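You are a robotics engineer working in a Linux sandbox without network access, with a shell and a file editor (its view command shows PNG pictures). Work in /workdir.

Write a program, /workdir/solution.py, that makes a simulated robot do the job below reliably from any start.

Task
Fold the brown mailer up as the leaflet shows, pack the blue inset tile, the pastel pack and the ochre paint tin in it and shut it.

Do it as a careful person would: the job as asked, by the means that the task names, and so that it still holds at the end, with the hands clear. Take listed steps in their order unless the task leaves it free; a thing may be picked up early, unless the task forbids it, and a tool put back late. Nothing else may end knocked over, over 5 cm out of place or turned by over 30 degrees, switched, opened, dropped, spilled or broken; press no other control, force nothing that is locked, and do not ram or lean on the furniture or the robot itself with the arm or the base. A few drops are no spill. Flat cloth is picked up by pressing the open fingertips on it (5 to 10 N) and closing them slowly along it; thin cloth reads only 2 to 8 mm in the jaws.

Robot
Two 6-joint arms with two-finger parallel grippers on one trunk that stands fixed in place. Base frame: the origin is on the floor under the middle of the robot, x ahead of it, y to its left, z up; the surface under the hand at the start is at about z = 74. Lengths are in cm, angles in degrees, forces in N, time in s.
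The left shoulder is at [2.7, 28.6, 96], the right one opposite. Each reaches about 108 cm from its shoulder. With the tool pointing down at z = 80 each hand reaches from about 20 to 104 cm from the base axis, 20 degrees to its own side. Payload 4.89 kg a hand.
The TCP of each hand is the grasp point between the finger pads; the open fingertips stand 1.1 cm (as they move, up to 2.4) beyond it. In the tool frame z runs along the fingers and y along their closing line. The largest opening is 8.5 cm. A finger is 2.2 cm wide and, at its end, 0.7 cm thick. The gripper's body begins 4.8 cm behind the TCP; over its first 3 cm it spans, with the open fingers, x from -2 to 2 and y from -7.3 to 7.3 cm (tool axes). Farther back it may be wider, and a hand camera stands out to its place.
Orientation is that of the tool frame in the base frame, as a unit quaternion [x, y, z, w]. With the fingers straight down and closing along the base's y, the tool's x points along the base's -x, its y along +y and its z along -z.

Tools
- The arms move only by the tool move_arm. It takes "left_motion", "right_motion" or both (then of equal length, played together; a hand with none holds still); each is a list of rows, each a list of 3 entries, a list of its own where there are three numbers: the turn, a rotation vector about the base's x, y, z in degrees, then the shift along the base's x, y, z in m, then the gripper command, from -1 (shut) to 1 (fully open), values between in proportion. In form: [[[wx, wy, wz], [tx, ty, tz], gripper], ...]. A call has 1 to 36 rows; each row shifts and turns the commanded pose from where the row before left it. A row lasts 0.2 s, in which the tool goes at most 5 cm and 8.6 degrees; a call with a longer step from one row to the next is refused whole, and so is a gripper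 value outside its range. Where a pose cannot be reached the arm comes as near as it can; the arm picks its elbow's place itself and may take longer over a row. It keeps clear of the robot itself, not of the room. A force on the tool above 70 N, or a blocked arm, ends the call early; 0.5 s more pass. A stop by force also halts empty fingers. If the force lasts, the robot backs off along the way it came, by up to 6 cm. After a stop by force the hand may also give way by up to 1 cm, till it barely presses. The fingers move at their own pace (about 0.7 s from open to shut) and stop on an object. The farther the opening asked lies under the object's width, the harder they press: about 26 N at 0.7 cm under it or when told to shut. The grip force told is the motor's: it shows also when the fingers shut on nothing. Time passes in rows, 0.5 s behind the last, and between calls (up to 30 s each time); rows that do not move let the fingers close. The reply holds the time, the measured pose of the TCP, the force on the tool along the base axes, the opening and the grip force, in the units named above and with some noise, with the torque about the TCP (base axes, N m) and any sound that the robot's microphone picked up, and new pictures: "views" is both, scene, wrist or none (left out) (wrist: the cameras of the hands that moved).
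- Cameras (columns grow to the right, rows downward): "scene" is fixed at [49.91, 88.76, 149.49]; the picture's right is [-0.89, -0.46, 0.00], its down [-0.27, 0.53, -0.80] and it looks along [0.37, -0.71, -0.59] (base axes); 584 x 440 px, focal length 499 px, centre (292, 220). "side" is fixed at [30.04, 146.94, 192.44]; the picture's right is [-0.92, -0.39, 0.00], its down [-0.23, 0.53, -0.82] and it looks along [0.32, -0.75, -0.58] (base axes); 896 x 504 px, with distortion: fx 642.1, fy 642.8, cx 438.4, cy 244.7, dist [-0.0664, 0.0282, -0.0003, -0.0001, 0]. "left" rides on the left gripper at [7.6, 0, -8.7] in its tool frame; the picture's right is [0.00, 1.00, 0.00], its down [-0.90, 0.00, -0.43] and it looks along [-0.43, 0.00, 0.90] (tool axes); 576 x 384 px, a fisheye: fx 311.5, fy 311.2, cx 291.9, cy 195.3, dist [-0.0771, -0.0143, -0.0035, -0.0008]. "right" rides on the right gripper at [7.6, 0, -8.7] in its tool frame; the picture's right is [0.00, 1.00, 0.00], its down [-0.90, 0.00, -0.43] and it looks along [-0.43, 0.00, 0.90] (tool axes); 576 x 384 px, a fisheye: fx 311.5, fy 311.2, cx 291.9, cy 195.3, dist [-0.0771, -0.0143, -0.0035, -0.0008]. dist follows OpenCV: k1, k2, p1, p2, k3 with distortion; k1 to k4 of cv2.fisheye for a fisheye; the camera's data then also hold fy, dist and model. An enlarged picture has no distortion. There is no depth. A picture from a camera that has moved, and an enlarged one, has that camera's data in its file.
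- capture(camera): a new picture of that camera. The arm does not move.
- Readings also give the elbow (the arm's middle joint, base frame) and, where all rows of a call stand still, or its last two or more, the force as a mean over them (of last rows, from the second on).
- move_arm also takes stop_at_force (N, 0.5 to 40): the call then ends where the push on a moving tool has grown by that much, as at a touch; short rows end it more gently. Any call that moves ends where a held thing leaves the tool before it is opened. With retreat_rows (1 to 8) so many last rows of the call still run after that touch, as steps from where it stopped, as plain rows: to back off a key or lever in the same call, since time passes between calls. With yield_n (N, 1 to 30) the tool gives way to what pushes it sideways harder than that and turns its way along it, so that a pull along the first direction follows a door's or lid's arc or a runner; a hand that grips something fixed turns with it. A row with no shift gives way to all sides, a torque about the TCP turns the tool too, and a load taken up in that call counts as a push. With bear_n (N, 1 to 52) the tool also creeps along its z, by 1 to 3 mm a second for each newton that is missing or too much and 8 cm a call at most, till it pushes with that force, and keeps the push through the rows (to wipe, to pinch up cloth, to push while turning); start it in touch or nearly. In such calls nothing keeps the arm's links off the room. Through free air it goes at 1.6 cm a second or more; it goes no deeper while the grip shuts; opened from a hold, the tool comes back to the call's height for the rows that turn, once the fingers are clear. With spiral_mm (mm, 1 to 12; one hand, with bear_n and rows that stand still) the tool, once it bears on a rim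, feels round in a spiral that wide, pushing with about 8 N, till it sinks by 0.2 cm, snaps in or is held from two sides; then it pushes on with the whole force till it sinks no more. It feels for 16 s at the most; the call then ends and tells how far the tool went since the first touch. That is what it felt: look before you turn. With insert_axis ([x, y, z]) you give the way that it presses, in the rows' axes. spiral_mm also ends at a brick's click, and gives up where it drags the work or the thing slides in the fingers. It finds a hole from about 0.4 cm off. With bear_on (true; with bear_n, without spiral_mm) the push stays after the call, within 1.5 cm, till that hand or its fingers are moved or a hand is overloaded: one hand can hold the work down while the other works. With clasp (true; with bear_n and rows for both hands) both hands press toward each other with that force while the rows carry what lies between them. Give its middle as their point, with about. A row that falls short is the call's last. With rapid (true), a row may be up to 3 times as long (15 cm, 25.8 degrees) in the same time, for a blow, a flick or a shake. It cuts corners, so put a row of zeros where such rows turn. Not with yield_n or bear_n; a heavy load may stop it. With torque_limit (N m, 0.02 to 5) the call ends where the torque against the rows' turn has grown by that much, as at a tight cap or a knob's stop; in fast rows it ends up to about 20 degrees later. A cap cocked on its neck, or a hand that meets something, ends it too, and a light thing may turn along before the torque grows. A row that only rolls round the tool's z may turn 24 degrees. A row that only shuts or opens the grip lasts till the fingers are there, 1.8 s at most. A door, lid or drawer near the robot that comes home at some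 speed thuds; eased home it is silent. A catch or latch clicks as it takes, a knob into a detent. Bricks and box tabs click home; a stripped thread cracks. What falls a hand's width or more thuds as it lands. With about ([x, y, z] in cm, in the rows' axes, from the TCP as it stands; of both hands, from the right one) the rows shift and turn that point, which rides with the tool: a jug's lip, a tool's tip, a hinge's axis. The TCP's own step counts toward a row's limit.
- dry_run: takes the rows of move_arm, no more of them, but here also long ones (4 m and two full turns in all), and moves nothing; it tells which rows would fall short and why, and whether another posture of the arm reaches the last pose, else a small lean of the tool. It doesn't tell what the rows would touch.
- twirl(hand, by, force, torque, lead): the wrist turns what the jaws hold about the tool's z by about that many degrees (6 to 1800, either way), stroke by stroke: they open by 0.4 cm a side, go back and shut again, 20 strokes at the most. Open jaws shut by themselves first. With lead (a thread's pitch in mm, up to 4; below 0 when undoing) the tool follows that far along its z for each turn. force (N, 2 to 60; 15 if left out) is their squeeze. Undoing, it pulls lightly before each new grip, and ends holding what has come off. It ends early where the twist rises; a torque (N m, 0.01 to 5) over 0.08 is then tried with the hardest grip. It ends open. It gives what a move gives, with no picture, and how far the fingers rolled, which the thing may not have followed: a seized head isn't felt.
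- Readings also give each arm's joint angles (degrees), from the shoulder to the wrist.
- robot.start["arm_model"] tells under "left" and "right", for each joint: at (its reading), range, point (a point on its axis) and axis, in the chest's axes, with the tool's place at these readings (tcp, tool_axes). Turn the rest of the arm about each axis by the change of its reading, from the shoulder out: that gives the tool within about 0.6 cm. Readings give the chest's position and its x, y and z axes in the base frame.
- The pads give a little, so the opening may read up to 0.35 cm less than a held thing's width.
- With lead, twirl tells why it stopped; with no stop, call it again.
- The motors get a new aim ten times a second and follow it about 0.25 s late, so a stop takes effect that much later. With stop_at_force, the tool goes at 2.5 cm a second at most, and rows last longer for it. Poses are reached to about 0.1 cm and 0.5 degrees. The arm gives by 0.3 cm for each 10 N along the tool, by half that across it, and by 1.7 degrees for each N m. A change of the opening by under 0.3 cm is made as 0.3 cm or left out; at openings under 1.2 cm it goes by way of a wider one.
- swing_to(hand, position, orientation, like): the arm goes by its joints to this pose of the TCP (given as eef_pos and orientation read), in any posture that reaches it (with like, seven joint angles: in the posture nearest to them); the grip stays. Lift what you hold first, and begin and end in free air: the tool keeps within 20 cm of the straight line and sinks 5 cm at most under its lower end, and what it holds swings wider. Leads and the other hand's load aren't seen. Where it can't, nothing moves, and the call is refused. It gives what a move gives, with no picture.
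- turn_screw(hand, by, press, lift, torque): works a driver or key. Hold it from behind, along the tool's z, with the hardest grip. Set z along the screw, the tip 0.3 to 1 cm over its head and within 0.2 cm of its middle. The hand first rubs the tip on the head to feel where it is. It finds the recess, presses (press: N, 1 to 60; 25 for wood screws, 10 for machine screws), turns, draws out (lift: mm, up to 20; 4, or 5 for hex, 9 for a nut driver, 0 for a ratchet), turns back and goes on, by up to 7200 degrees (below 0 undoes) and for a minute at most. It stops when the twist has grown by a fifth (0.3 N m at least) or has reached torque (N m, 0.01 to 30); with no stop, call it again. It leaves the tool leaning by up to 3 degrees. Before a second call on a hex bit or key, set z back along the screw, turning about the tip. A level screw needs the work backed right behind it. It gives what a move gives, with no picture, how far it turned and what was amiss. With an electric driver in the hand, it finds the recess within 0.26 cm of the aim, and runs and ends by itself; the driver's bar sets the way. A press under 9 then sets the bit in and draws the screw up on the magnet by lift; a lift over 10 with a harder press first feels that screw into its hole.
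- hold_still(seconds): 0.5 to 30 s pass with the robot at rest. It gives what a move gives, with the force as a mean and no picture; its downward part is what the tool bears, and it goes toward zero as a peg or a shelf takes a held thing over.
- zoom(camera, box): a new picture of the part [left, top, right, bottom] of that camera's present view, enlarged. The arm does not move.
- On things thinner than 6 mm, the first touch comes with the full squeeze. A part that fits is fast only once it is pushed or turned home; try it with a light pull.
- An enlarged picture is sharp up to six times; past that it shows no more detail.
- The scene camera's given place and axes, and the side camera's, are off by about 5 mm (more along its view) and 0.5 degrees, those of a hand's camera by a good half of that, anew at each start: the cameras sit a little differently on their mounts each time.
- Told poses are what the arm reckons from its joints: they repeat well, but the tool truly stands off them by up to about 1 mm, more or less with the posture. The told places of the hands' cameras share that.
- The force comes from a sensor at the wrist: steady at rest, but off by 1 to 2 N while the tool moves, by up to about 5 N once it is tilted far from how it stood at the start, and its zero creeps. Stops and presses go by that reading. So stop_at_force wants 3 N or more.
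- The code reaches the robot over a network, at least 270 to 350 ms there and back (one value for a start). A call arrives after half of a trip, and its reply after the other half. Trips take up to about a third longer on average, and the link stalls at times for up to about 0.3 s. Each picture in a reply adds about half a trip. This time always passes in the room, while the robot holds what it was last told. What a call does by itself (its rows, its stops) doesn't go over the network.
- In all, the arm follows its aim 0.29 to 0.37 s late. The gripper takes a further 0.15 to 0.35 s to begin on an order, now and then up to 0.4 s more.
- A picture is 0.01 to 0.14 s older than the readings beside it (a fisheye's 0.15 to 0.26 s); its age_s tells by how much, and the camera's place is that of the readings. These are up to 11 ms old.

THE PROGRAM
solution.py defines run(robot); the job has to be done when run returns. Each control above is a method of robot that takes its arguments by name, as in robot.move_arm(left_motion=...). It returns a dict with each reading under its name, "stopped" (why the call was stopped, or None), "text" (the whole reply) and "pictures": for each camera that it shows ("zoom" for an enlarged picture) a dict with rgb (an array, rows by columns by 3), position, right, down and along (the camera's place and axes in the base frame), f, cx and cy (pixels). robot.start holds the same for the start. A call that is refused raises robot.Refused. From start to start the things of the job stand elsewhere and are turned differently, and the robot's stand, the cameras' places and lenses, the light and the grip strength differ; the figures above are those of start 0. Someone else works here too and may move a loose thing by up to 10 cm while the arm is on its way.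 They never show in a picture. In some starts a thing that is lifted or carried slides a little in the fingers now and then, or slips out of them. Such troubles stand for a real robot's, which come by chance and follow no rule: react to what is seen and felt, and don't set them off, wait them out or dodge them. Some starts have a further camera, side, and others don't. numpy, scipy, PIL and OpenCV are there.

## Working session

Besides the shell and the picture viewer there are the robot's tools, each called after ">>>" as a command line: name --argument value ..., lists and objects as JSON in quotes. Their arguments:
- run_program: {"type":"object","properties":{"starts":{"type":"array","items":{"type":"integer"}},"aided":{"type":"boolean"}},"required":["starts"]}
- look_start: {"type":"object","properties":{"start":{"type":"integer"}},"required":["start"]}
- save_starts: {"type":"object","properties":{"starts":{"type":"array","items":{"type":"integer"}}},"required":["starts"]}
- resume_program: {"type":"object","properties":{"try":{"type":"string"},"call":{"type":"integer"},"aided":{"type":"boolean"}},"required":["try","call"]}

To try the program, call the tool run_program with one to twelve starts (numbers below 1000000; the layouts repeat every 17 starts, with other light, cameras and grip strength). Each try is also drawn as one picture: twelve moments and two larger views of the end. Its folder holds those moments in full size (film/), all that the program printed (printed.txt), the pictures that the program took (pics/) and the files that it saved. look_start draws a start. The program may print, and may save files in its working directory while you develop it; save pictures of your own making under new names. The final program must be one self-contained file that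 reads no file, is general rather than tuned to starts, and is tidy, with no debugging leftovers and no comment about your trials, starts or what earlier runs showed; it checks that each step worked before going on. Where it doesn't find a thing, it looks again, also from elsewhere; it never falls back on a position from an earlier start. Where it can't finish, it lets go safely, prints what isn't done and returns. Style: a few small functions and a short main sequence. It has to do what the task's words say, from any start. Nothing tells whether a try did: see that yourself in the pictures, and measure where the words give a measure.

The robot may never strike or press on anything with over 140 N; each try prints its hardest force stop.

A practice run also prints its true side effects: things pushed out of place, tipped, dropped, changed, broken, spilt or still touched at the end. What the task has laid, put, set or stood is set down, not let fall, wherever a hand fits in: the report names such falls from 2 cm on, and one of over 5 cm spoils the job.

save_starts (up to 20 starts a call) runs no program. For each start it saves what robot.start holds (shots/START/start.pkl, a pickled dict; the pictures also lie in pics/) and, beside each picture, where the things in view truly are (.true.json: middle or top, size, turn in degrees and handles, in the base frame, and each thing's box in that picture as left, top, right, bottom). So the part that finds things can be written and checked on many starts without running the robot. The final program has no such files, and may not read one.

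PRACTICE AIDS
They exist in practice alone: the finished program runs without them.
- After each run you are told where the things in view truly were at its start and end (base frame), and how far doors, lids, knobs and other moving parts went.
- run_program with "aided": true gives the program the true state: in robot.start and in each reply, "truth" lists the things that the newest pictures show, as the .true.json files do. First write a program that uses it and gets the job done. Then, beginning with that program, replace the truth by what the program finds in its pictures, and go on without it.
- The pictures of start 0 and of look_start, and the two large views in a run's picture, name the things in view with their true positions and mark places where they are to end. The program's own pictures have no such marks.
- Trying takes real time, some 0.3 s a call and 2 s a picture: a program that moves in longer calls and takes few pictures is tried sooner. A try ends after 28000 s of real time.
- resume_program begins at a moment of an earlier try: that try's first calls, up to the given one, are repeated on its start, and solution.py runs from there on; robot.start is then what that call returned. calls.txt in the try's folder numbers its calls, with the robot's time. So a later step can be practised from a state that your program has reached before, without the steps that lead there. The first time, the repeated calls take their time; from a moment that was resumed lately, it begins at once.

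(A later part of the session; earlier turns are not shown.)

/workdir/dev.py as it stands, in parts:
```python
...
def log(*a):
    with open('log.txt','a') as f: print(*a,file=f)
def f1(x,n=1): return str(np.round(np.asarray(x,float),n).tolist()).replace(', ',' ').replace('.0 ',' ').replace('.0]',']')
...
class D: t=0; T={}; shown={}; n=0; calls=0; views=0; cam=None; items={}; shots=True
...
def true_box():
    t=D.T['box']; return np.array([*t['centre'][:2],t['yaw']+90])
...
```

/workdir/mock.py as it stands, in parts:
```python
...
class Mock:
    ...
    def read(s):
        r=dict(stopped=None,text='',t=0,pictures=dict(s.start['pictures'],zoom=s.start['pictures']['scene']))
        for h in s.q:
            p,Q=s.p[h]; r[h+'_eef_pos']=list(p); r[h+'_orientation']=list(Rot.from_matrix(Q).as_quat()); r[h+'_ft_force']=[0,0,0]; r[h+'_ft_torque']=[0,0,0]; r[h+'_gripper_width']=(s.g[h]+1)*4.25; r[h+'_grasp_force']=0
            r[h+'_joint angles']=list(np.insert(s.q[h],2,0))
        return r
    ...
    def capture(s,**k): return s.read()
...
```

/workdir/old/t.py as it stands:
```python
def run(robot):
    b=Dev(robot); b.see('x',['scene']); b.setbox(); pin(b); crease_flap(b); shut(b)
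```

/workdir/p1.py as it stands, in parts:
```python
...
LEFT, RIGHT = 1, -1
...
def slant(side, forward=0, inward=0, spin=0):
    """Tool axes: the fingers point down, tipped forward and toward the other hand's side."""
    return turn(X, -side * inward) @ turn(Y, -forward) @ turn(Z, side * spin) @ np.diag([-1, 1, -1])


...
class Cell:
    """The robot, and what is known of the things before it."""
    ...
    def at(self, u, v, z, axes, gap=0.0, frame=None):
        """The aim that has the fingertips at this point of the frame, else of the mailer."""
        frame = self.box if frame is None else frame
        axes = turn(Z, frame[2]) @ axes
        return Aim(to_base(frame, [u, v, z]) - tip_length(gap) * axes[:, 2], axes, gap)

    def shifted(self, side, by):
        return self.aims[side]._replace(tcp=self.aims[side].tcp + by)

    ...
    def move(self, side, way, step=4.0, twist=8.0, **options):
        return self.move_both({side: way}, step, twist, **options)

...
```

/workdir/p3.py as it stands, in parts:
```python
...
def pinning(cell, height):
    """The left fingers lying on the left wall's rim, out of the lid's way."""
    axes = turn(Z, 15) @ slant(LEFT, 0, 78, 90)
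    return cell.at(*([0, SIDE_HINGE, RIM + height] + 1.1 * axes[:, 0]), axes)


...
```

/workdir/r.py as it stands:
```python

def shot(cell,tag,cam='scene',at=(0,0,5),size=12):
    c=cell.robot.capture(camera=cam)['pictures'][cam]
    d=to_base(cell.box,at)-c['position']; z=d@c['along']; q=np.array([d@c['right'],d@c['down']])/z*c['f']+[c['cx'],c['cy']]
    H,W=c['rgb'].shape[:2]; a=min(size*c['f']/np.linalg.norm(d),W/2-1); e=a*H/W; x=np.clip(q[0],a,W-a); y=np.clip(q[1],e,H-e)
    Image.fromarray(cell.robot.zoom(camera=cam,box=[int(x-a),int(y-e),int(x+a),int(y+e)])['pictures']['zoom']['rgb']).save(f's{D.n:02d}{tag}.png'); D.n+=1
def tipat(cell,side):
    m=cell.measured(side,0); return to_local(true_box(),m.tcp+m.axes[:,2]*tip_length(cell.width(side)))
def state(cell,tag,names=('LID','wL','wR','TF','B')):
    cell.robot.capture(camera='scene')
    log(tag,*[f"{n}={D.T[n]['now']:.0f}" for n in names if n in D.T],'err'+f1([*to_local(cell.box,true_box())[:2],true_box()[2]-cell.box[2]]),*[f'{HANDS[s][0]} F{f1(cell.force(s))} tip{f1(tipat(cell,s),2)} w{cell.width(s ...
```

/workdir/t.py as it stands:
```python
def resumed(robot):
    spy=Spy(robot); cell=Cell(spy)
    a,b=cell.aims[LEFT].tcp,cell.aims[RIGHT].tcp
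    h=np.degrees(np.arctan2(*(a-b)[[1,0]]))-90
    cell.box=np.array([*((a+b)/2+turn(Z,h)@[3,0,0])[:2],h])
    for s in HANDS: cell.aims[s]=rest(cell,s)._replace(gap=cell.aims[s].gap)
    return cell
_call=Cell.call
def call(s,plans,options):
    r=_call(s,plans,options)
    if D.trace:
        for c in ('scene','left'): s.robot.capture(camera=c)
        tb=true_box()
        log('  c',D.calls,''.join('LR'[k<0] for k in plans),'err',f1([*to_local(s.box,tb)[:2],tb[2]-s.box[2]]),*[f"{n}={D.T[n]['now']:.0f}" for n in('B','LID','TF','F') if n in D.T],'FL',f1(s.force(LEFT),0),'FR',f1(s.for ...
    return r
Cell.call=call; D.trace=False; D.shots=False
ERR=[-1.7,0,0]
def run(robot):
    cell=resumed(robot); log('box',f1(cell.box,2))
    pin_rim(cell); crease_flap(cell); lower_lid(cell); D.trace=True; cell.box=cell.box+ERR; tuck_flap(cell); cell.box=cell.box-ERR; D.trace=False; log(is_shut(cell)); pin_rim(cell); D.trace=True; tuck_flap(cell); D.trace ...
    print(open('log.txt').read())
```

```bash
cd /workdir && cat p1.py p4.py && tail -30 runs/070_start82605/calls.txt && ls runs/070_start82605 runs/070_start82605/pics
```

```text
"""Fold the brown mailer, pack the tile, the pastels and the paint tin in it, and shut it.

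Lengths are in cm and angles in degrees. A pose on the table is (x, y, heading). The mailer's
own frame lies under the middle of its floor: u runs toward the lid, v to the left, z up.
"""
from collections import namedtuple
from contextlib import suppress

import cv2
import numpy as np
from scipy.spatial import ConvexHull
from scipy.spatial.transform import Rotation

LEFT, RIGHT = 1, -1
HANDS = {LEFT: "left", RIGHT: "right"}
X, Y, Z = np.eye(3)
BASE = np.zeros(3)
TABLE = 74.0
OPEN = 8.5
TILE, PACK, TIN = "blue inset tile", "pastel pack", "ochre paint tin"


class Unfinished(Exception):
    """A step did not work."""


def require(condition, complaint):
    if not condition:
        raise Unfinished(complaint)


# ---------------------------------------------------------------- geometry

def sin(degrees):
    return np.sin(np.radians(degrees))


def cos(degrees):
    return np.cos(np.radians(degrees))


def turn(axis, degrees):
    return Rotation.from_rotvec(np.multiply(axis, degrees), degrees=True).as_matrix()


def span(start, end, step=8):
    return np.linspace(start, end, int(np.ceil(abs(end - start) / step)) + 1)


def to_base(pose, points):
    return np.asarray(points) @ turn(Z, pose[2]).T + [pose[0], pose[1], TABLE]


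def to_local(pose, points):
    return (np.asarray(points) - [pose[0], pose[1], TABLE]) @ turn(Z, pose[2])


def slant(side, forward=0, inward=0, spin=0):
    """Tool axes: the fingers point down, tipped forward and toward the other hand's side."""
    return turn(X, -side * inward) @ turn(Y, -forward) @ turn(Z, side * spin) @ np.diag([-1, 1, -1])


def tip_length(gap):
    """How far the fingertips stand beyond the TCP at this opening."""
    return np.sqrt(5.7 ** 2 - (gap / 2 - 0.6) ** 2) - 3.27


def tip_drop(axes):
    """How far the lowest corner of the shut fingertips lies under their middle."""
    return 1.1 * abs(axes[2, 0]) + 0.65 * abs(axes[2, 1])


# ---------------------------------------------------------------- the robot

Aim = namedtuple("Aim", "tcp axes gap")
View = namedtuple("View", "side rgb position axes lens")


def rotation_between(start, end):
    return Rotation.from_matrix(end.axes @ start.axes.T).as_rotvec(degrees=True)


def subdivide(start, way, step, twist):
    """The way as aims that lie one row apart."""
    aims = []
    for end in way:
        shift, rotation = end.tcp - start.tcp, rotation_between(start, end)
        count = int(np.ceil(max(np.linalg.norm(shift) / step, np.linalg.norm(rotation) / twist, 1)))
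        aims += [Aim(start.tcp + shift * k, turn(rotation, k) @ start.axes, end.gap)
                 for k in np.arange(1, count + 1) / count]
        start = end
    return aims


def as_rows(start, aims):
    return [[rotation_between(a, b).tolist(), ((b.tcp - a.tcp) / 100).tolist(), 2 * b.gap / OPEN - 1]
            for a, b in zip([start] + aims, aims)]


class Cell:
    """The robot, and what is known of the things before it."""

    def __init__(self, robot):
        self.robot, self.reply = robot, robot.start
        self.aims = {side: self.measured(side, min(self.width(side), OPEN)) for side in HANDS}
        self.mounts = {side: np.zeros(6) for side in HANDS}
        self.gains = {side: np.ones(3, np.float32) for side in HANDS}
        self.box = BASE
        self.places = {}
        self.bare = None
        self.clicks = 0

    def width(self, side):
        return self.reply[HANDS[side] + "_gripper_width"]

    def force(self, side):
        return np.array(self.reply[HANDS[side] + "_ft_force"])

    def measured(self, side, gap):
        axes = Rotation.from_quat(self.reply[HANDS[side] + "_orientation"]).as_matrix()
        return Aim(np.array(self.reply[HANDS[side] + "_eef_pos"]), axes, gap)

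    def at(self, u, v, z, axes, gap=0.0, frame=None):
        """The aim that has the fingertips at this point of the frame, else of the mailer."""
        frame = self.box if frame is None else frame
        axes = turn(Z, frame[2]) @ axes
        return Aim(to_base(frame, [u, v, z]) - tip_length(gap) * axes[:, 2], axes, gap)

    def shifted(self, side, by):
        return self.aims[side]._replace(tcp=self.aims[side].tcp + by)

    def call(self, plans, options):
        """Play one call's rows; return why it was stopped, if it was."""
        rows = {HANDS[side] + "_motion": as_rows(self.aims[side], plan) for side, plan in plans.items()}
        self.reply = self.robot.move_arm(**rows, **options)
        self.clicks += self.reply["text"].count("click")
        self.aims.update({side: plan[-1] for side, plan in plans.items()})
        stopped = self.reply["stopped"] or ""
        if stopped or "bear_n" in options or "out of reach" in self.reply["text"]:
            self.aims = {side: self.measured(side, aim.gap) if stopped or side in plans else aim
                         for side, aim in self.aims.items()}
        require("passed its limit" not in stopped, "a hand met something hard")
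        return stopped

    def move_both(self, ways, step=4.0, twist=8.0, **options):
        """Move the hands through their ways, by step cm and twist degrees a row; False if stopped."""
        plans = {side: subdivide(self.aims[side], way, step, twist) for side, way in ways.items()}
        count = max(map(len, plans.values()))
        plans = {side: plan + plan[-1:] * (count - len(plan)) for side, plan in plans.items()}
        held = {side: [aim] for side, aim in self.aims.items()}
        stopped = self.call({side: plan[:36] for side, plan in plans.items()}, options)
        if "left the tool" in stopped:
            row = min(int(stopped.split("row")[1].split()[0].strip(":,")), count - 1)
            return self.move_both({**held, **{side: plan[row:] for side, plan in plans.items()}}, 4.5, 8.5, **options)
        if count > 36 and not stopped:
            return self.move_both({side: plan[36:] for side, plan in plans.items()}, 4.5, 8.5, **options)
        return not stopped

    def move(self, side, way, step=4.0, twist=8.0, **options):
        return self.move_both({side: way}, step, twist, **options)

    def grip(self, side, gap):
        self.move(side, [self.aims[side]._replace(gap=gap)])
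        return self.width(side)

    def pinch(self, side):
        """Shut the fingers; return the thickness of what is between them."""
        self.grip(side, 0)
        return self.grip(side, 0)

    def wait(self, seconds):
        self.reply = self.robot.hold_still(seconds=seconds)

    def view(self, side):
        picture = self.robot.capture(camera=HANDS[side])["pictures"][HANDS[side]]
        axes = np.column_stack([picture[name] for name in ("right", "down", "along")])
        return View(side, picture["rgb"].astype(np.float32), np.array(picture["position"]), axes, picture)

    def corrected(self, view):
        """The view corrected for its camera's colour cast and for how that sits on the hand."""
        shift, rotation = self.mounts[view.side].reshape(2, 3)
        return view._replace(rgb=view.rgb * self.gains[view.side], position=view.position + view.axes @ shift,
                             axes=view.axes @ Rotation.from_rotvec(rotation).as_matrix())
# ---------------------------------------------------------------- looking about

# Where the fingertips stand for a look at the table: x, y, forward slant and spin.
VANTAGES = [(72, 22, -8, 0), (76, 22, 0, -90), (72, 24, -10, -45), (76, 36, 5, 0), (66, 38, -5, 0)]


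def look_from(cell, x, y, forward, spin):
    cell.move_both({side: [cell.at(x, side * y, 28, slant(side, forward, 0, spin), OPEN, BASE)] for side in HANDS})
    return [cell.view(side) for side in HANDS]


def search(cell, name, thing, views=(), calibrate=False):
    """The thing's pose from these views, or else from one vantage after another."""
    for vantage in [None] * bool(views) + VANTAGES:
        pose = locate(cell, look_from(cell, *vantage) if vantage else views, thing, (75, 0), 60, calibrate)
        if pose is not None:
            return pose
    raise Unfinished(f"the {name} is not to be found")


def survey(cell):
    """Find the blank and the items, calibrate the cameras on the blank, and choose its work pose."""
    views = [view for vantage in VANTAGES[:3] for view in look_from(cell, *vantage)]
    cell.gains = {side: balance(views, side) for side in HANDS}
    cell.box = search(cell, "mailer", BLANK, views, calibrate=True)
    cell.places = {name: search(cell, name, thing, views) for name, thing in ITEMS.items()}
    views = [cell.corrected(view) for view in views]
    cell.bare = bare_table(views)
    return np.array([table_edge(views[:2]) + 8.3, -4, 0])


def look_again(cell):
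    """Take the blank's pose anew, and that of the items which show beside it."""
    views = look_from(cell, *VANTAGES[0])
    cell.box = search(cell, "mailer", BLANK, views)
    for name, thing in ITEMS.items():
        seen = locate(cell, views, thing, cell.places[name], 14)
        if seen is not None:
            cell.places[name] = seen


def follow_box(cell, side, thing, v, z):
    """Look down on the mailer with one hand and take its pose anew; return the views that showed it."""
    for u in (-2, -4, -6, 0):
        cell.move(side, [cell.at(u, side * v, z, slant(side, -6), OPEN)])
        views = [cell.view(side)]
        pose = locate(cell, views, thing, cell.box, 12)
        if pose is not None:
            cell.box = pose
            return views
    raise Unfinished("the mailer is not to be found")


# ---------------------------------------------------------------- handling the items

# u, v: the place in the mailer; forward: the fingers' slant, which keeps the hand off the lid;
# symmetry: the turn after which the item looks the same.
Packing = namedtuple("Packing", "u v forward symmetry")
PACKING = {TIN: Packing(3.1, 3.0, 22, 15), TILE: Packing(-2.6, 3.0, 0, 90), PACK: Packing(0.4, -3.4, 10, 180)}
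LOW, HIGH = 2.6, 8.5


def half_size(name):
    return ITEMS[name].solids[0].max(axis=0)[:2]


def clearance(cell, name, points):
    """The least distance from the points to the other items."""
    return min(np.linalg.norm(np.maximum(abs(to_local(pose, points)[:, :2]) - half_size(other), 0), axis=1).min()
               for other, pose in cell.places.items() if other != name)


def grip_frame(cell, side, name):
    """The item's pose, turned so that the fingers have room and the wrist an easy posture."""
    def cost(frame):
        fingers = to_base(frame, [[0, way * (half_size(name)[1] + 1.5), 0] for way in HANDS])
        return abs(frame[2] + side * 10) + 100 * max(0, 1.8 - clearance(cell, name, fingers))

    frames = [cell.places[name] + Z * turned for turned in range(-360, 360, PACKING[name].symmetry)]
    return min((frame for frame in frames if abs(frame[2] + side * 10) <= 100), key=cost)


def at_item(cell, side, name, frame, lift, gap=0.0):
    """The aim that grips the item when it stands in this frame, lifted by so much."""
    axes = slant(side, PACKING[name].forward)
    return cell.at(0, 0, lift + 0.3 + tip_drop(axes), axes, 2 * half_size(name)[1], frame)._replace(gap=gap)


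def holds(cell, side, name):
    return abs(cell.width(side) - 2 * half_size(name)[1]) < 0.7


def home_in(cell, side, name):
    """Come down on the item, looking on the way; True once it lies right under the open fingers."""
    for distance in (11, 3, 3, 3):
        aim = at_item(cell, side, name, grip_frame(cell, side, name), 0, OPEN)
        cell.move(side, [aim._replace(tcp=aim.tcp - distance * aim.axes[:, 2])])
        expected, seen = cell.places[name], locate(cell, [cell.view(side)], ITEMS[name], cell.places[name], 14)
        if seen is None:
            break
        cell.places[name] = seen
        if distance == 3 and np.linalg.norm(seen[:2] - expected[:2]) < 1.5:
            return True
    return False


def pick(cell, side, name):
    """Grip the item; return the frame of the grip, or None."""
    if home_in(cell, side, name):
        frame, gap = grip_frame(cell, side, name), 2 * half_size(name)[1] + 1.8
        cell.move(side, [at_item(cell, side, name, frame, 2.5, gap)])
        if cell.move(side, [at_item(cell, side, name, frame, 0, gap)], step=0.5, stop_at_force=8):
            cell.pinch(side)
            if holds(cell, side, name):
                return frame
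        cell.grip(side, gap)
    cell.move(side, [cell.shifted(side, 10 * Z)])
    return None


def set_down(cell, side, name, frame, floor):
    """Lower the item until it stands and let go of it; False if it was lost, or found no room."""
    standing = at_item(cell, side, name, frame, floor - 0.05)
    if holds(cell, side, name):
        cell.move(side, [standing], step=0.5, stop_at_force=5)
    if not holds(cell, side, name) or cell.aims[side].tcp[2] > standing.tcp[2] + 2.5:
        return False
    cell.grip(side, 2 * half_size(name)[1] + 0.7)
    cell.move(side, [at_item(cell, side, name, frame, 10, cell.aims[side].gap)], step=2)
    cell.places[name] = frame
    return True


def in_the_way(places, boxes, margin):
    """Which of these places the mailer or a hand would pass over, with the mailer in these poses."""
    u, v, _ = np.array([to_local(box, places) for box in boxes]).T
    return (abs(v) < np.interp(u, [9, 16], [30, 20]) + margin).any(axis=1)


def parking_spot(cell, side, name, boxes):
    """The nearest free spot on this hand's side, within its easy reach."""
    reached = (abs(GRID[..., 0] - boxes[-1][0] - 8.5) < 10.5) & (abs(side * GRID[..., 1] - 39) < 16)
    spots = GRID[::4, ::4][(cell.bare & reached)[::4, ::4]] * [1, 1, 0]
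    spots = [spot for spot in spots[~in_the_way(spots, boxes, 6.5)] if clearance(cell, name, [spot]) > 8]
    require(spots, f"there is no room to put the {name} aside")
    return min(spots, key=lambda spot: np.linalg.norm(spot[:2] - cell.places[name][:2]))


def near_side(cell, name):
    return LEFT if cell.places[name][1] > cell.box[1] else RIGHT


def clear_table(cell, goal):
    """Put the items aside that lie where the mailer is to be slid and folded."""
    boxes = np.linspace(cell.box, goal, 5)
    for _ in range(10):
        names = [name for name in ITEMS if in_the_way([cell.places[name]], boxes, half_size(name).max())[0]]
        if not names:
            return
        name, side = names[0], near_side(cell, names[0])
        frame = pick(cell, side, name)
        if frame is not None:
            spot = parking_spot(cell, side, name, boxes) + Z * frame[2]
            cell.move(side, [at_item(cell, side, name, place, LOW) for place in (frame, spot)], step=2)
            if set_down(cell, side, name, spot, 0):
                continue
            require(not holds(cell, side, name), f"the {name} finds no room")
        cell.places[name] = search(cell, name, ITEMS[name])
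    raise Unfinished("the items could not be put aside")


def in_mailer(cell, name):
    """The item's u and v."""
    return to_local(cell.box, cell.places[name])[:2]


def is_inside(cell, name):
    return (abs(in_mailer(cell, name)) < [END_HINGE, SIDE_HINGE]).all()


def look_for(cell, side, name):
    """Take the mailer's pose anew, and that of the item, which may have fallen on its edge."""
    cell.move(side, [cell.shifted(side, 6 * Z), cell.at(-3, side * 20, 22, UPRIGHT, OPEN)])
    views = follow_box(cell, side, TRAY, 2, 22)
    try:
        cell.places[name] = search(cell, name, ITEMS[name], views)
    except Unfinished:
        cell.places[name] = search(cell, name, on_edge(ITEMS[name]), views)
    cell.move_both({side: [cell.at(-3, side * 20, 22, UPRIGHT), rest(cell, side)], -side: [rest(cell, -side)]})


def slide(cell, side, spot, stroke, axes):
    """Press the shut fingertips on the item at this spot, and draw it along by the stroke (u, v)."""
    over = cell.at(*spot, 6.5, axes)
    cell.move(side, [over._replace(tcp=over.tcp - back * over.axes[:, 2]) for back in (8, 0)], step=2)
    if not cell.move(side, [cell.at(*spot, 1.5, axes)], step=0.5, stop_at_force=4):
        cell.move(side, [cell.shifted(side, by - 0.3 * Z) for by in (0, turn(Z, cell.box[2])[:, :2] @ stroke)], step=1)
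    cell.move(side, [cell.shifted(side, -8 * over.axes[:, 2])], step=2)


def draw_out(cell, side, name):
    """Slide an item away from the mailer's wall, where the open hand has no room."""
    u, v = in_mailer(cell, name)
    slide(cell, side, (u, side * max(abs(v) - 0.8, SIDE_HINGE + 1.7)), (0, side * 25 - v), slant(side, 0, 40, -90))


def straighten(cell, name):
    """Slide an item that lies amiss in the mailer to its place, clear of where the wings and the flap go."""
    for _ in range(3):
        side, spot = near_side(cell, name), in_mailer(cell, name)
        stroke = PACKING[name][:2] - spot
        if np.linalg.norm(stroke) < 1.3 or not is_inside(cell, name):
            return
        slide(cell, side, np.clip(spot, [-3, -6.2], [3, 6.2]), stroke, slant(side, 12))
        look_for(cell, side, name)


def carry_in(cell, side, name, frame):
    """Carry the item low round the lid's wing, then over the side wall to its place, or else back."""
    def in_box(u, v):
        return to_base(cell.box, [u, v, 0]) * [1, 1, 0] + Z * cell.box[2]

    u, v = PACKING[name][:2]
    way = [at_item(cell, side, name, place, lift) for place, lift in
           [(frame, LOW), (in_box(3, side * 28), LOW), (in_box(0, side * 21), LOW), (in_box(0, side * 18), HIGH),
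            (in_box(0, v), HIGH), (in_box(u, v), LOW + 1)]]
    cell.move(side, way[:1], step=1.5)
    if holds(cell, side, name):
        cell.move(side, way, step=2.5)
    if not set_down(cell, side, name, in_box(u, v), 2 * CORE) and holds(cell, side, name):
        cell.move(side, way[::-1], step=2.5)
        require(set_down(cell, side, name, frame, 0) or not holds(cell, side, name), f"the {name} finds no room")


def pack(cell, name):
    """Bring the item into the mailer, and see that it lies there."""
    for _ in range(8):
        side = near_side(cell, name)
        if abs(in_mailer(cell, name)[1]) < 22:
            draw_out(cell, side, name)
        elif (frame := pick(cell, side, name)) is not None:
            carry_in(cell, side, name, frame)
        look_for(cell, side, name)
        straighten(cell, name)
        if is_inside(cell, name):
            return
    raise Unfinished(f"the {name} could not be packed")


# ---------------------------------------------------------------- the job

def place_blank(cell):
    """Bring the blank square before the robot, its front wall over the table's edge."""
    goal = survey(cell)
    for _ in range(12):
        clear_table(cell, goal)
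        if np.linalg.norm((goal - cell.box)[:2]) < 0.6 and abs(cell.box[2]) < 2:
            return
        drag(cell, goal)
        look_again(cell)
    raise Unfinished("the blank could not be slid into place")


def fold_tray(cell):
    raise_lid_part(cell)
    fold_back_wall(cell)
    fold_front_wall(cell)
    fold_ears(cell, RIGHT)
    hold_front_wall(cell)
    fold_ears(cell, LEFT)
    follow_box(cell, LEFT, FLAPS, 21, 16)
    fold_side(cell, LEFT)
    hold_side_wall(cell, LEFT)
    let_go(cell, RIGHT)
    fold_side(cell, RIGHT)
    cell.move(RIGHT, [rest(cell, RIGHT)])
    let_go(cell, LEFT)


def pack_items(cell):
    for name in PACKING:
        pack(cell, name)


def shut(cell):
    hold_side_wall(cell, RIGHT, -3.8, 15)
    fold_wing(cell, LEFT)
    hold_side_wall(cell, LEFT, -3.8, 15)
    let_go(cell, RIGHT)
    fold_wing(cell, RIGHT)
    let_go(cell, LEFT)
    pin_rim(cell)
    crease_flap(cell)
    lower_lid(cell)
    tuck_flap(cell)
    if not is_shut(cell):
        cell.box, share = refine(cell, [cell.view(LEFT)], TRAY, cell.box)
        require(share > 0.3, "the mailer has slid away")
        pin_rim(cell)
        tuck_flap(cell)
        require(is_shut(cell), "the lid does not stay down")
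    cell.move(LEFT, [rest(cell, LEFT)])


def withdraw(cell, side):
    """Set down what the hand still carries, let go, and take the hand up and away."""
    if cell.aims[side].gap == 0 and cell.width(side) > 3:
        cell.move(side, [cell.shifted(side, (TABLE + 2 - cell.aims[side].tcp[2]) * Z)], step=0.5, stop_at_force=5)
    if cell.width(side) > 0.1:
        cell.grip(side, min(cell.width(side) + 1.5, OPEN))
    back = -6 * cell.aims[side].axes[:, 2]
    cell.move(side, [cell.shifted(side, back + height * Z) for height in (4, 12)], step=2)


def run(robot):
    cell = Cell(robot)
    to_do = ["fold the mailer up", "pack the items", "shut the mailer"]
    try:
        place_blank(cell)
        for step in (fold_tray, pack_items, shut):
            step(cell)
            to_do.pop(0)
    except (Unfinished, robot.Refused) as trouble:
        for side in (RIGHT, LEFT):
            with suppress(Unfinished, robot.Refused):
                withdraw(cell, side)
        print(f"Stopped, because {trouble}. Not done: {', '.join(to_do)}.")
242 593.8 s move_arm
243 601.7 s hold_still
244 606.9 s move_arm
245 610.8 s move_arm
246 613.6 s move_arm
247 615.7 s move_arm
248 616.9 s move_arm
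249 618.5 s move_arm
250 621.1 s move_arm
251 625.8 s move_arm
252 628.2 s move_arm
253 629.4 s move_arm
254 634.7 s move_arm
255 639.6 s hold_still
256 642.7 s move_arm
257 644.3 s move_arm
258 647.6 s move_arm
259 649.8 s move_arm
260 653.9 s move_arm
261 658.6 s move_arm
262 666.4 s hold_still
263 671.7 s move_arm
264 675.5 s move_arm
265 677.4 s move_arm
266 680.0 s move_arm
267 684.8 s move_arm
268 686.6 s move_arm
269 688.1 s move_arm
270 691.0 s move_arm
271 693.6 s move_arm
runs/070_start82605:
calls.txt
film
film.png
pics
printed.txt
solution.py

runs/070_start82605/pics:
000_left.json
000_left.png
000_right.json
000_right.png
000_scene.json
000_scene.png
000_side.json
000_side.png
002_left.json
002_left.png
003_right.json
003_right.png
006_left.json
006_left.png
007_right.json
007_right.png
009_left.json
009_left.png
010_right.json
010_right.png
013_left.json
013_left.png
015_left.json
015_left.png
035_left.json
035_left.png
036_right.json
036_right.png
045_left.json
045_left.png
046_right.json
046_right.png
055_left.json
055_left.png
056_right.json
056_right.png
138_left.json
138_left.png
155_left.json
155_left.png
194_right.json
194_right.png
218_right.json
218_right.png
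220_right.json
220_right.png
233_right.json
233_right.png
236_left.json
236_left.png
238_left.json
238_left.png
251_left.json
251_left.png
255_right.json
255_right.png
257_right.json
257_right.png
270_right.json
270_right.png
```

```bash
cd /workdir && cat > t5.py <<'E'
def run(robot):
    cell=resumed(robot); D.shots=False
    for c in ('scene','left','right'): cell.robot.capture(camera=c)
    log('box',f1(cell.box,2),'true',f1(true_box(),2))
    state(cell,'start')
    cell.move(LEFT, [cell.at(-2, 18, 11, slant(LEFT, 15, 70, 90)), pinning(cell, 2), pinning(cell, 0.4)])
    state(cell,'above'); shot(cell,'a',size=20)
    cell.move(LEFT, [pinning(cell, -0.9)], step=0.4)
    state(cell,'down'); shot(cell,'b',size=20)
    cell.move(LEFT, [cell.shifted(LEFT, -0.15 * Y)])
    state(cell,'shift')
    print(open('log.txt').read())
E
cat dev.py; sed -n 1,12p t.py > /dev/null; python3 - <<'E'
s=open('/workdir/t.py').read()
open('/workdir/tres.py','w').write(s[:s.index('_call=Cell.call')])
E
./mk.sh dev.py r.py tres.py t5.py; cat mk.sh; cat runs/070_start82605/printed.txt
```

```text
# ================= dev layer
import pickle, functools
from PIL import Image
def log(*a):
    with open('log.txt','a') as f: print(*a,file=f)
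def f1(x,n=1): return str(np.round(np.asarray(x,float),n).tolist()).replace(', ',' ').replace('.0 ',' ').replace('.0]',']')
SHORT={'front wall':'F','back wall':'B','lid':'LID','left front ear':'eFL','right front ear':'eFR','left back ear':'eBL','right back ear':'eBR','left outer wall':'oL','right outer wall':'oR','left wall top':'tL','right wall top':'tR','left inner wall':'iL','right inner wall':'iR','tuck flap':'TF','left lid wing':'wL','right lid wing':'wR'}
class D: t=0; T={}; shown={}; n=0; calls=0; views=0; cam=None; items={}; shots=True
class Spy:
    def __init__(s,r): s.r=r; s.start=r.start; s.Refused=getattr(r,'Refused',KeyError); take(r.start)
    def __getattr__(s,k):
        def f(**kw):
            r=getattr(s.r,k)(**kw); D.calls+=1; take(r); D.t=r.get('t',0) or D.t
            if k!='capture' and k!='zoom':
                for l in r['text'].split('\n'):
                    if not any(l.startswith(x) for x in('t:','stops so far','left_','right_','chest','left joints','right joints')) and l.strip(): log(f'    !{D.calls}',l[:110])
            elif k=='capture' and kw['camera'] in('left','right'):
                p=r['pictures'][kw['camera']]; pickle.dump((kw['camera'],p,dict(D.T),D.cell.box,dict(D.cell.mounts),dict(D.cell.gains)),open(f'view{D.calls:03d}.pkl','wb'))
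            return r
        return f
def take(r):
    for t in r.get('truth') or []:
        n=t['name'].replace('brown mailer','').strip() or 'box'; D.T[SHORT.get(n,n)]=t
def true_box():
    t=D.T['box']; return np.array([*t['centre'][:2],t['yaw']+90])
def report(cell,tag,shot=True):
    if shot and D.shots:
        if D.cam is None: D.cam=cell.robot.capture(camera='scene')['pictures']['scene']
        c=D.cam; d=to_base(cell.box,[2,0,5])-c['position']; z=d@c['along']; q=np.array([d@c['right'],d@c['down']])/z*c['f']+[c['cx'],c['cy']]
        H,W=c['rgb'].shape[:2]; a=min(30*c['f']/np.linalg.norm(d),W/2-1); e=a*H/W; x=np.clip(q[0],a,W-a); y=np.clip(q[1],e,H-e)
        Image.fromarray(cell.robot.zoom(camera='scene',box=[int(x-a),int(y-e),int(x+a),int(y+e)])['pictures']['zoom']['rgb']).save(f'{D.n:02d}{tag}.png'); D.n+=1
    o=[f'{D.calls} {tag}',D.felt]; D.felt=''
    if 'box' in D.T:
        ch=[n for n in sorted(D.T) if abs(D.T[n].get('now',0)-D.shown.get(n,0))>1.4]
        for n in ch: D.shown[n]=D.T[n]['now']
        tb=true_box(); o+=[f"{n}={D.T[n]['now']:.0f}" for n in ch]+['err'+f1([*to_local(cell.box,tb)[:2],tb[2]-cell.box[2]])]
        if D.T['box']['tilt']: o+=[f"tilt{D.T['box']['tilt']}"]
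        for n in ITEMS:
            if n in D.T and n in cell.places:
                c=np.array(D.T[n]['centre'])
                if n not in D.items or np.abs(c-D.items[n]).max()>0.25:
                    D.items[n]=c; l=to_local(tb,c); o+=[n.split()[-1]+('in'+f1(l) if abs(l[1])<10 else f1(c[:2]))+'e'+f1(c[:2]-cell.places[n][:2])]
    log(*o)
def watch(name,shot=True):
    f=globals()[name]
    def g(cell,*a,**k):
        tag=name+''.join({1:'L',-1:'R'}.get(x,'') for x in a[:1] if isinstance(x,int))
        try:
            r=f(cell,*a,**k)
            if isinstance(r,(bool,np.bool_)) and not r: log('FAIL',tag,'returned False')
            return r
        except Unfinished as e: log('FAIL',tag,e); raise
        finally: report(cell,tag,shot)
    globals()[name]=g
for _n in 'survey drag raise_lid_part fold_back_wall fold_front_wall fold_ear hold_front_wall turn_wing raise_side roll_side hold_side_wall set_down squeeze_wing crease_flap lower_lid tuck_flap'.split(): watch(_n)
for _n in 'look_again place_blank follow_box pack pin_rim is_shut'.split(): watch(_n,False)
_sc=set_crease
def set_crease(cell,*a):
    r=_sc(cell,*a); D.felt=f'felt{r:.1f}'; return r
D.felt=''
_init=Cell.__init__
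def _i(s,r): _init(s,r); D.cell=s
Cell.__init__=_i
_run=run
def run(robot):
    _run(Spy(robot)); log('box',f1(D.cell.box),'mounts',*[f1(m*[1,1,1,57,57,57],2) for m in D.cell.mounts.values()],'t',D.t)
_w=Cell.wait
def _wait(s,seconds):
    _w(s,seconds)
    if seconds==7:
        s.robot.capture(camera='scene'); D.top=' '.join(f"{n}^{D.T[n]['now']:.0f}" for n in('wL','wR','TF') if n in D.T and D.T[n]['now']>100); log('   ',D.top,*[f'w^{s.width(h)-s.aims[h].gap:.2f}' for h in HANDS if 1<s.aims[h].gap<3])
Cell.wait=_wait
#!/bin/bash
cd /workdir
{ cat p1.py; for f in p2.py p3.py p4.py "$@"; do printf '\n\n'; cat $f; done; } > solution.py
Stopped, because the mailer is not held down. Not done: shut the mailer.
```

>>> resume_program --try "070_start82605" --call 266 --aided true

```text
start 82605: the program ran to its end; ended at 695 s after 14 calls; force stops 0; side effects: order box left side is still touched; order box left roll is still touched; picture: runs/071_start82605/film.png
truly, at the start (base frame, cm): brown mailer middle [72.3, -1.5, 74.1], turned -114.0 degrees; blue inset tile middle [65.0, 21.6, 74.8], turned -93.0 degrees; brown mailer inside top [72.6, -1.6, 74.3], turned -114.0 degrees; pastel pack middle [73.8, -38.6, 74.8], turned -32.0 degrees; ochre paint tin middle [83.9, -31.4, 74.8], turned -53.0 degrees; brown mailer left front ear middle [68.9, 14.1, 74.1], turned to -0.0 degrees (shut 90.0, open 0.0); brown mailer front wall middle [63.6, 2.4, 74.1], turned to 0.0 degrees (shut 90.0, open 0.0); brown mailer right inner wall middle [64.0, -20.1, 74.1], turned to 0.0 degrees (shut 90.0, open 0.0); brown mailer left outer wall middle [77.8, 10.9, 74.1], turned to 0.0 degrees (shut 90.0, open 0.0); brown mailer right wall top middle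 [65.4, -17.0, 74.1], turned to 0.0 degrees (shut 90.0, open 0.0); brown mailer left wall top middle [79.2, 14.0, 74.1], turned to 0.0 degrees (shut 90.0, open 0.0); brown mailer left inner wall middle [80.6, 17.2, 74.1], turned to 0.0 degrees (shut 90.0, open 0.0); brown mailer right outer wall middle [66.8, -13.8, 74.1], turned to 0.0 degrees (shut 90.0, open 0.0); brown mailer right back ear middle [75.7, -17.1, 74.1], turned to 0.0 degrees (shut 90.0, open 0.0); brown mailer right front ear middle [58.5, -9.4, 74.1], turned to -0.0 degrees (shut 90.0, open 0.0); brown mailer left back ear middle [86.1, 6.5, 74.1], turned to 0.0 degrees (shut 90.0, open 0.0)
truly, at the end (base frame, cm): brown mailer middle [68.3, -4.6, 74.1], turned -91.0 degrees; blue inset tile middle [65.7, -1.5, 75.1], turned -91.0 degrees; brown mailer inside top [68.7, -4.6, 74.3], turned -91.0 degrees; pastel pack middle [68.6, -7.8, 75.1], turned -1.0 degrees; ochre paint tin middle [70.9, -1.6, 75.1], turned -63.0 degrees; brown mailer left wall top middle [68.4, 5.3, 80.5], turned to 88.4 degrees (shut 90.0, open 0.0); brown mailer left outer wall middle [68.4, 5.7, 77.3], turned to 90.4 degrees (shut 90.0, open 0.0); brown mailer left inner wall middle [68.4, 5.0, 77.4], turned to 90.9 degrees (shut 90.0, open 0.0); brown mailer left front ear middle [64.9, 5.4, 77.2], turned to 90.3 degrees (shut 90.0, open 0.0); brown mailer left back ear middle [71.9, 5.4, 77.2], turned to 90.0 degrees (shut 90.0, open 0.0); brown mailer left lid wing middle [72.5, 4.4, 86.9], turned to 93.6 degrees (shut 90.0, open 0.0); brown mailer front wall middle [61.9, -4.5, 77.3], turned to 90.0 degrees (shut 90.0, open 0.0); brown mailer back wall middle [74.7, -4.7, 77.3], turned to 90.2 degrees (shut 90.0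, open 0.0); brown mailer lid middle [74.8, -4.7, 86.7], turned to -1.0 degrees (shut 90.0, open 0.0); brown mailer tuck flap middle [74.9, -4.7, 95.7], turned to -0.0 degrees (shut 90.0, open 0.0); brown mailer right lid wing middle [72.3, -13.6, 86.9], turned to 94.5 degrees (shut 90.0, open 0.0)
truly, parts that move: brown mailer left front ear turns from 90 (shut) to 0 (open) degrees: -0 at the start, -9.1 to 163.9 on the way, 90.3 at the end; brown mailer front wall turns from 90 (shut) to 0 (open) degrees: 0 at the start, 0 to 139.2 on the way, 90 at the end; brown mailer right inner wall turns from 90 (shut) to 0 (open) degrees: 0 at the start, 0 to 101.8 on the way, 89.8 at the end; brown mailer left outer wall turns from 90 (shut) to 0 (open) degrees: 0 at the start, 0 to 90.5 on the way, 90.4 at the end; brown mailer right wall top turns from 90 (shut) to 0 (open) degrees: 0 at the start, -0.1 to 99.4 on the way, 89.6 at the end; brown mailer left wall top turns from 90 (shut) to 0 (open) degrees: 0 at the start, -0.2 to 98.9 on the way, 88.4 at the end; brown mailer left inner wall turns from 90 (shut) to 0 (open) degrees: 0 at the start, 0 to 108.5 on the way, 90.9 at the end; brown mailer right outer wall turns from 90 (shut) to 0 (open) degrees: 0 at the start, 0 to 90.4 on the way, 89.6 at the end
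box [68.45 -4.45 -0.6] true [68.3 -4.6 -1]
start wL=94 wR=94 err[-0.2 -0.2 -0.4] l F[0.1 -1 0.2] tip[-3.04 29.06 16.02] w0.00 r F[0 0.4 -0.3] tip[-2.65 -28.82 16.07] w0.00
above LID=-1 wL=94 wR=94 TF=-0 B=90 err[-0.2 -0.2 -0.4] l F[0.1 -1.2 1.9] tip[0.15 10.08 8.06] w0.00 r F[-0.1 0.6 -0.3] tip[-2.66 -28.85 16.07] w0.00
down LID=-1 wL=94 wR=94 TF=-0 B=90 err[-0.2 -0.2 -0.4] l F[1.7 -0.8 18.3] tip[0.14 10.2 7.43] w0.00 r F[0.3 0.4 -0.3] tip[-2.69 -28.86 16.09] w0.00
    !13 the left forearm leant on something, up to 9 N
shift LID=-1 wL=94 wR=94 TF=-0 B=90 err[-0.2 -0.2 -0.4] l F[-0.3 1.2 18.3] tip[0.14 10.15 7.42] w0.00 r F[0.1 0.6 0] tip[-2.7 -28.86 16.09] w0.00
```

```bash
cd /workdir && cat runs/071_start82605/calls.txt | tail -16; ls runs/071_start82605; grep -l "leant" runs/*/log.txt | head -30; grep -h "leant" runs/*/log.txt | sort | uniq -c | sort -rn | head; cat > t6.py <<'E'
def run(robot):
    print(robot.start['text'])
E
./mk.sh t6.py
```

```text
265 677.4 s move_arm
266 680.0 s move_arm
267 680.4 s capture
268 681.0 s capture
269 681.5 s capture
270 682.1 s capture
271 687.2 s move_arm
272 687.6 s capture
273 688.2 s capture
274 688.7 s zoom
275 690.9 s move_arm
276 691.3 s capture
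277 691.9 s capture
278 692.5 s zoom
279 694.1 s move_arm
280 694.5 s capture
calls.txt
film
film.png
log.txt
pics
printed.txt
s00a.png
s01b.png
solution.py
view002.pkl
view003.pkl
runs/035_start10/log.txt
runs/038_start4/log.txt
runs/040_start4/log.txt
runs/062_start14/log.txt
runs/071_start82605/log.txt
      1     !319 the left forearm leant on something, up to 10 N
      1     !293 the left forearm leant on something, up to 34 N
      1     !19 the left forearm leant on something, up to 37 N
      1     !17 the left forearm leant on something, up to 19 N
      1     !13 the left forearm leant on something, up to 9 N
      1       ! the right forearm leant on something, up to 30 N
      1       ! the right forearm leant on something, up to 23 N
```

View /workdir/runs/071_start82605/film.png

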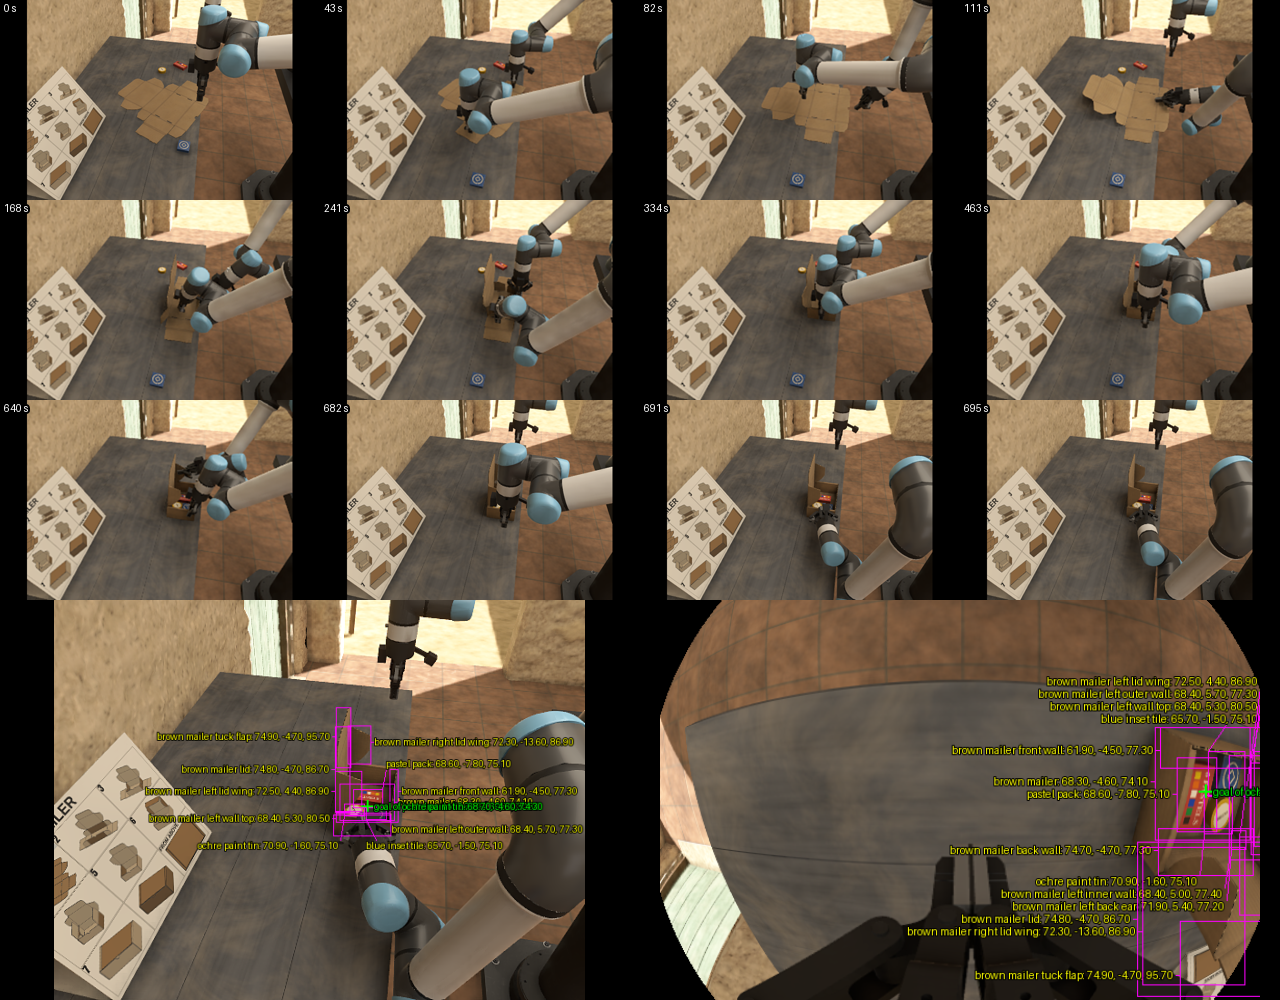

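>>> resume_program --try "070_start82605" --call 269

```text
start 82605: the program ran to its end; ended at 688 s after 0 calls; force stops 0; side effects: order box left side is still touched; picture: runs/072_start82605/film.png
truly, at the start (base frame, cm): brown mailer middle [72.3, -1.5, 74.1], turned -114.0 degrees; blue inset tile middle [65.0, 21.6, 74.8], turned -93.0 degrees; brown mailer inside top [72.6, -1.6, 74.3], turned -114.0 degrees; pastel pack middle [73.8, -38.6, 74.8], turned -32.0 degrees; ochre paint tin middle [83.9, -31.4, 74.8], turned -53.0 degrees; brown mailer left front ear middle [68.9, 14.1, 74.1], turned to -0.0 degrees (shut 90.0, open 0.0); brown mailer front wall middle [63.6, 2.4, 74.1], turned to 0.0 degrees (shut 90.0, open 0.0); brown mailer right inner wall middle [64.0, -20.1, 74.1], turned to 0.0 degrees (shut 90.0, open 0.0); brown mailer left outer wall middle [77.8, 10.9, 74.1], turned to 0.0 degrees (shut 90.0, open 0.0); brown mailer right wall top middle [65.4, -17.0, 74.1], turned to 0.0 degrees (shut 90.0, open 0.0); brown mailer left wall top middle [79.2, 14.0, 74.1], turned to 0.0 degrees (shut 90.0, open 0.0); brown mailer left inner wall middle [80.6, 17.2, 74.1], turned to 0.0 degrees (shut 90.0, open 0.0); brown mailer right outer wall middle [66.8, -13.8, 74.1], turned to 0.0 degrees (shut 90.0, open 0.0); brown mailer right back ear middle [75.7, -17.1, 74.1], turned to 0.0 degrees (shut 90.0, open 0.0); brown mailer right front ear middle [58.5, -9.4, 74.1], turned to -0.0 degrees (shut 90.0, open 0.0); brown mailer left back ear middle [86.1, 6.5, 74.1], turned to 0.0 degrees (shut 90.0, open 0.0)
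truly, at the end (base frame, cm): brown mailer middle [68.3, -4.8, 74.1], turned -90.0 degrees; blue inset tile middle [65.7, -1.7, 75.1], turned -91.0 degrees; brown mailer inside top [68.7, -4.8, 74.3], turned -90.0 degrees; pastel pack middle [68.6, -8.0, 75.1], turned -1.0 degrees; ochre paint tin middle [70.9, -1.7, 75.1], turned -63.0 degrees; brown mailer left wall top middle [68.4, 5.3, 80.5], turned to 88.3 degrees (shut 90.0, open 0.0); brown mailer left outer wall middle [68.4, 5.6, 77.3], turned to 89.6 degrees (shut 90.0, open 0.0); brown mailer left inner wall middle [68.4, 4.9, 77.4], turned to 91.0 degrees (shut 90.0, open 0.0); brown mailer left back ear middle [71.9, 5.2, 77.2], turned to 89.6 degrees (shut 90.0, open 0.0); brown mailer left lid wing middle [72.5, 4.3, 86.9], turned to 93.6 degrees (shut 90.0, open 0.0); brown mailer front wall middle [61.9, -4.7, 77.3], turned to 90.0 degrees (shut 90.0, open 0.0); brown mailer back wall middle [74.7, -4.8, 77.3], turned to 90.2 degrees (shut 90.0, open 0.0); brown mailer lid middle [74.8, -4.8, 86.7], turned to -0.9 degrees (shut 90.0, open 0.0); brown mailer tuck flap middle [74.9, -4.8, 95.7], turned to -0.0 degrees (shut 90.0, open 0.0); brown mailer right lid wing middle [72.3, -13.8, 86.9], turned to 94.5 degrees (shut 90.0, open 0.0); brown mailer right wall top middle [68.2, -14.8, 80.5], turned to 89.6 degrees (shut 90.0, open 0.0)
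truly, parts that move: brown mailer left front ear turns from 90 (shut) to 0 (open) degrees: -0 at the start, -0 to -0 on the way, -0 at the end; brown mailer front wall turns from 90 (shut) to 0 (open) degrees: 0 at the start, 0 to 90 on the way, 90 at the end; brown mailer right inner wall turns from 90 (shut) to 0 (open) degrees: 0 at the start, 0 to 89.8 on the way, 89.8 at the end; brown mailer left outer wall turns from 90 (shut) to 0 (open) degrees: 0 at the start, 0 to 89.8 on the way, 89.6 at the end; brown mailer right wall top turns from 90 (shut) to 0 (open) degrees: 0 at the start, 0 to 89.6 on the way, 89.6 at the end; brown mailer left wall top turns from 90 (shut) to 0 (open) degrees: 0 at the start, 0 to 88.4 on the way, 88.3 at the end; brown mailer left inner wall turns from 90 (shut) to 0 (open) degrees: 0 at the start, 0 to 91 on the way, 91 at the end; brown mailer right outer wall turns from 90 (shut) to 0 (open) degrees: 0 at the start, 0 to 89.6 on the way, 89.6 at the end
t: 688.1
left_eef_pos: [68.05, 7.76, 81.95]
left_orientation: [0.609, -0.476, 0.504, 0.386]
left_ft_force: [0.9, -0.8, 2.4]
left_ft_torque: [0.22, 0.18, 0.07]
left_gripper_width: 0.0
left_grasp_force: 29.0
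left_joint angles: [-2.2, 60.9, 0.0, 101.7, 209.5, 16.5, 137.7]
left_elbow: [43.09, 42.7, 116.71]
right_eef_pos: [65.1, -33.39, 92.49]
right_orientation: [0.003, 1.0, -0.002, 0.0]
right_ft_force: [-0.4, 0.6, 0.1]
right_ft_torque: [-0.05, -0.06, -0.01]
right_gripper_width: 0.0
right_grasp_force: 28.1
right_joint angles: [-4.6, 19.5, 0.0, 100.1, 119.6, 90.2, -4.3]
right_elbow: [20.2, -42.41, 136.07]
left joints allow a turn about the tool's z of: [310.0, -40.0]
the left forearm leant on something, up to 43 N
chest position: [-0.05, -0.01, 96.0]
chest axes: [[1.0, 0.0, 0.0005], [0.0, 1.0, 0.0002], [-0.0005, -0.0002, 1.0]]
hardest press of base, trunk or arm so far: 32 N
stops so far: 1
stopped in row 1 (left hand): the arm was blocked (forearm on something outside); the commanded pose is now the measured one
```

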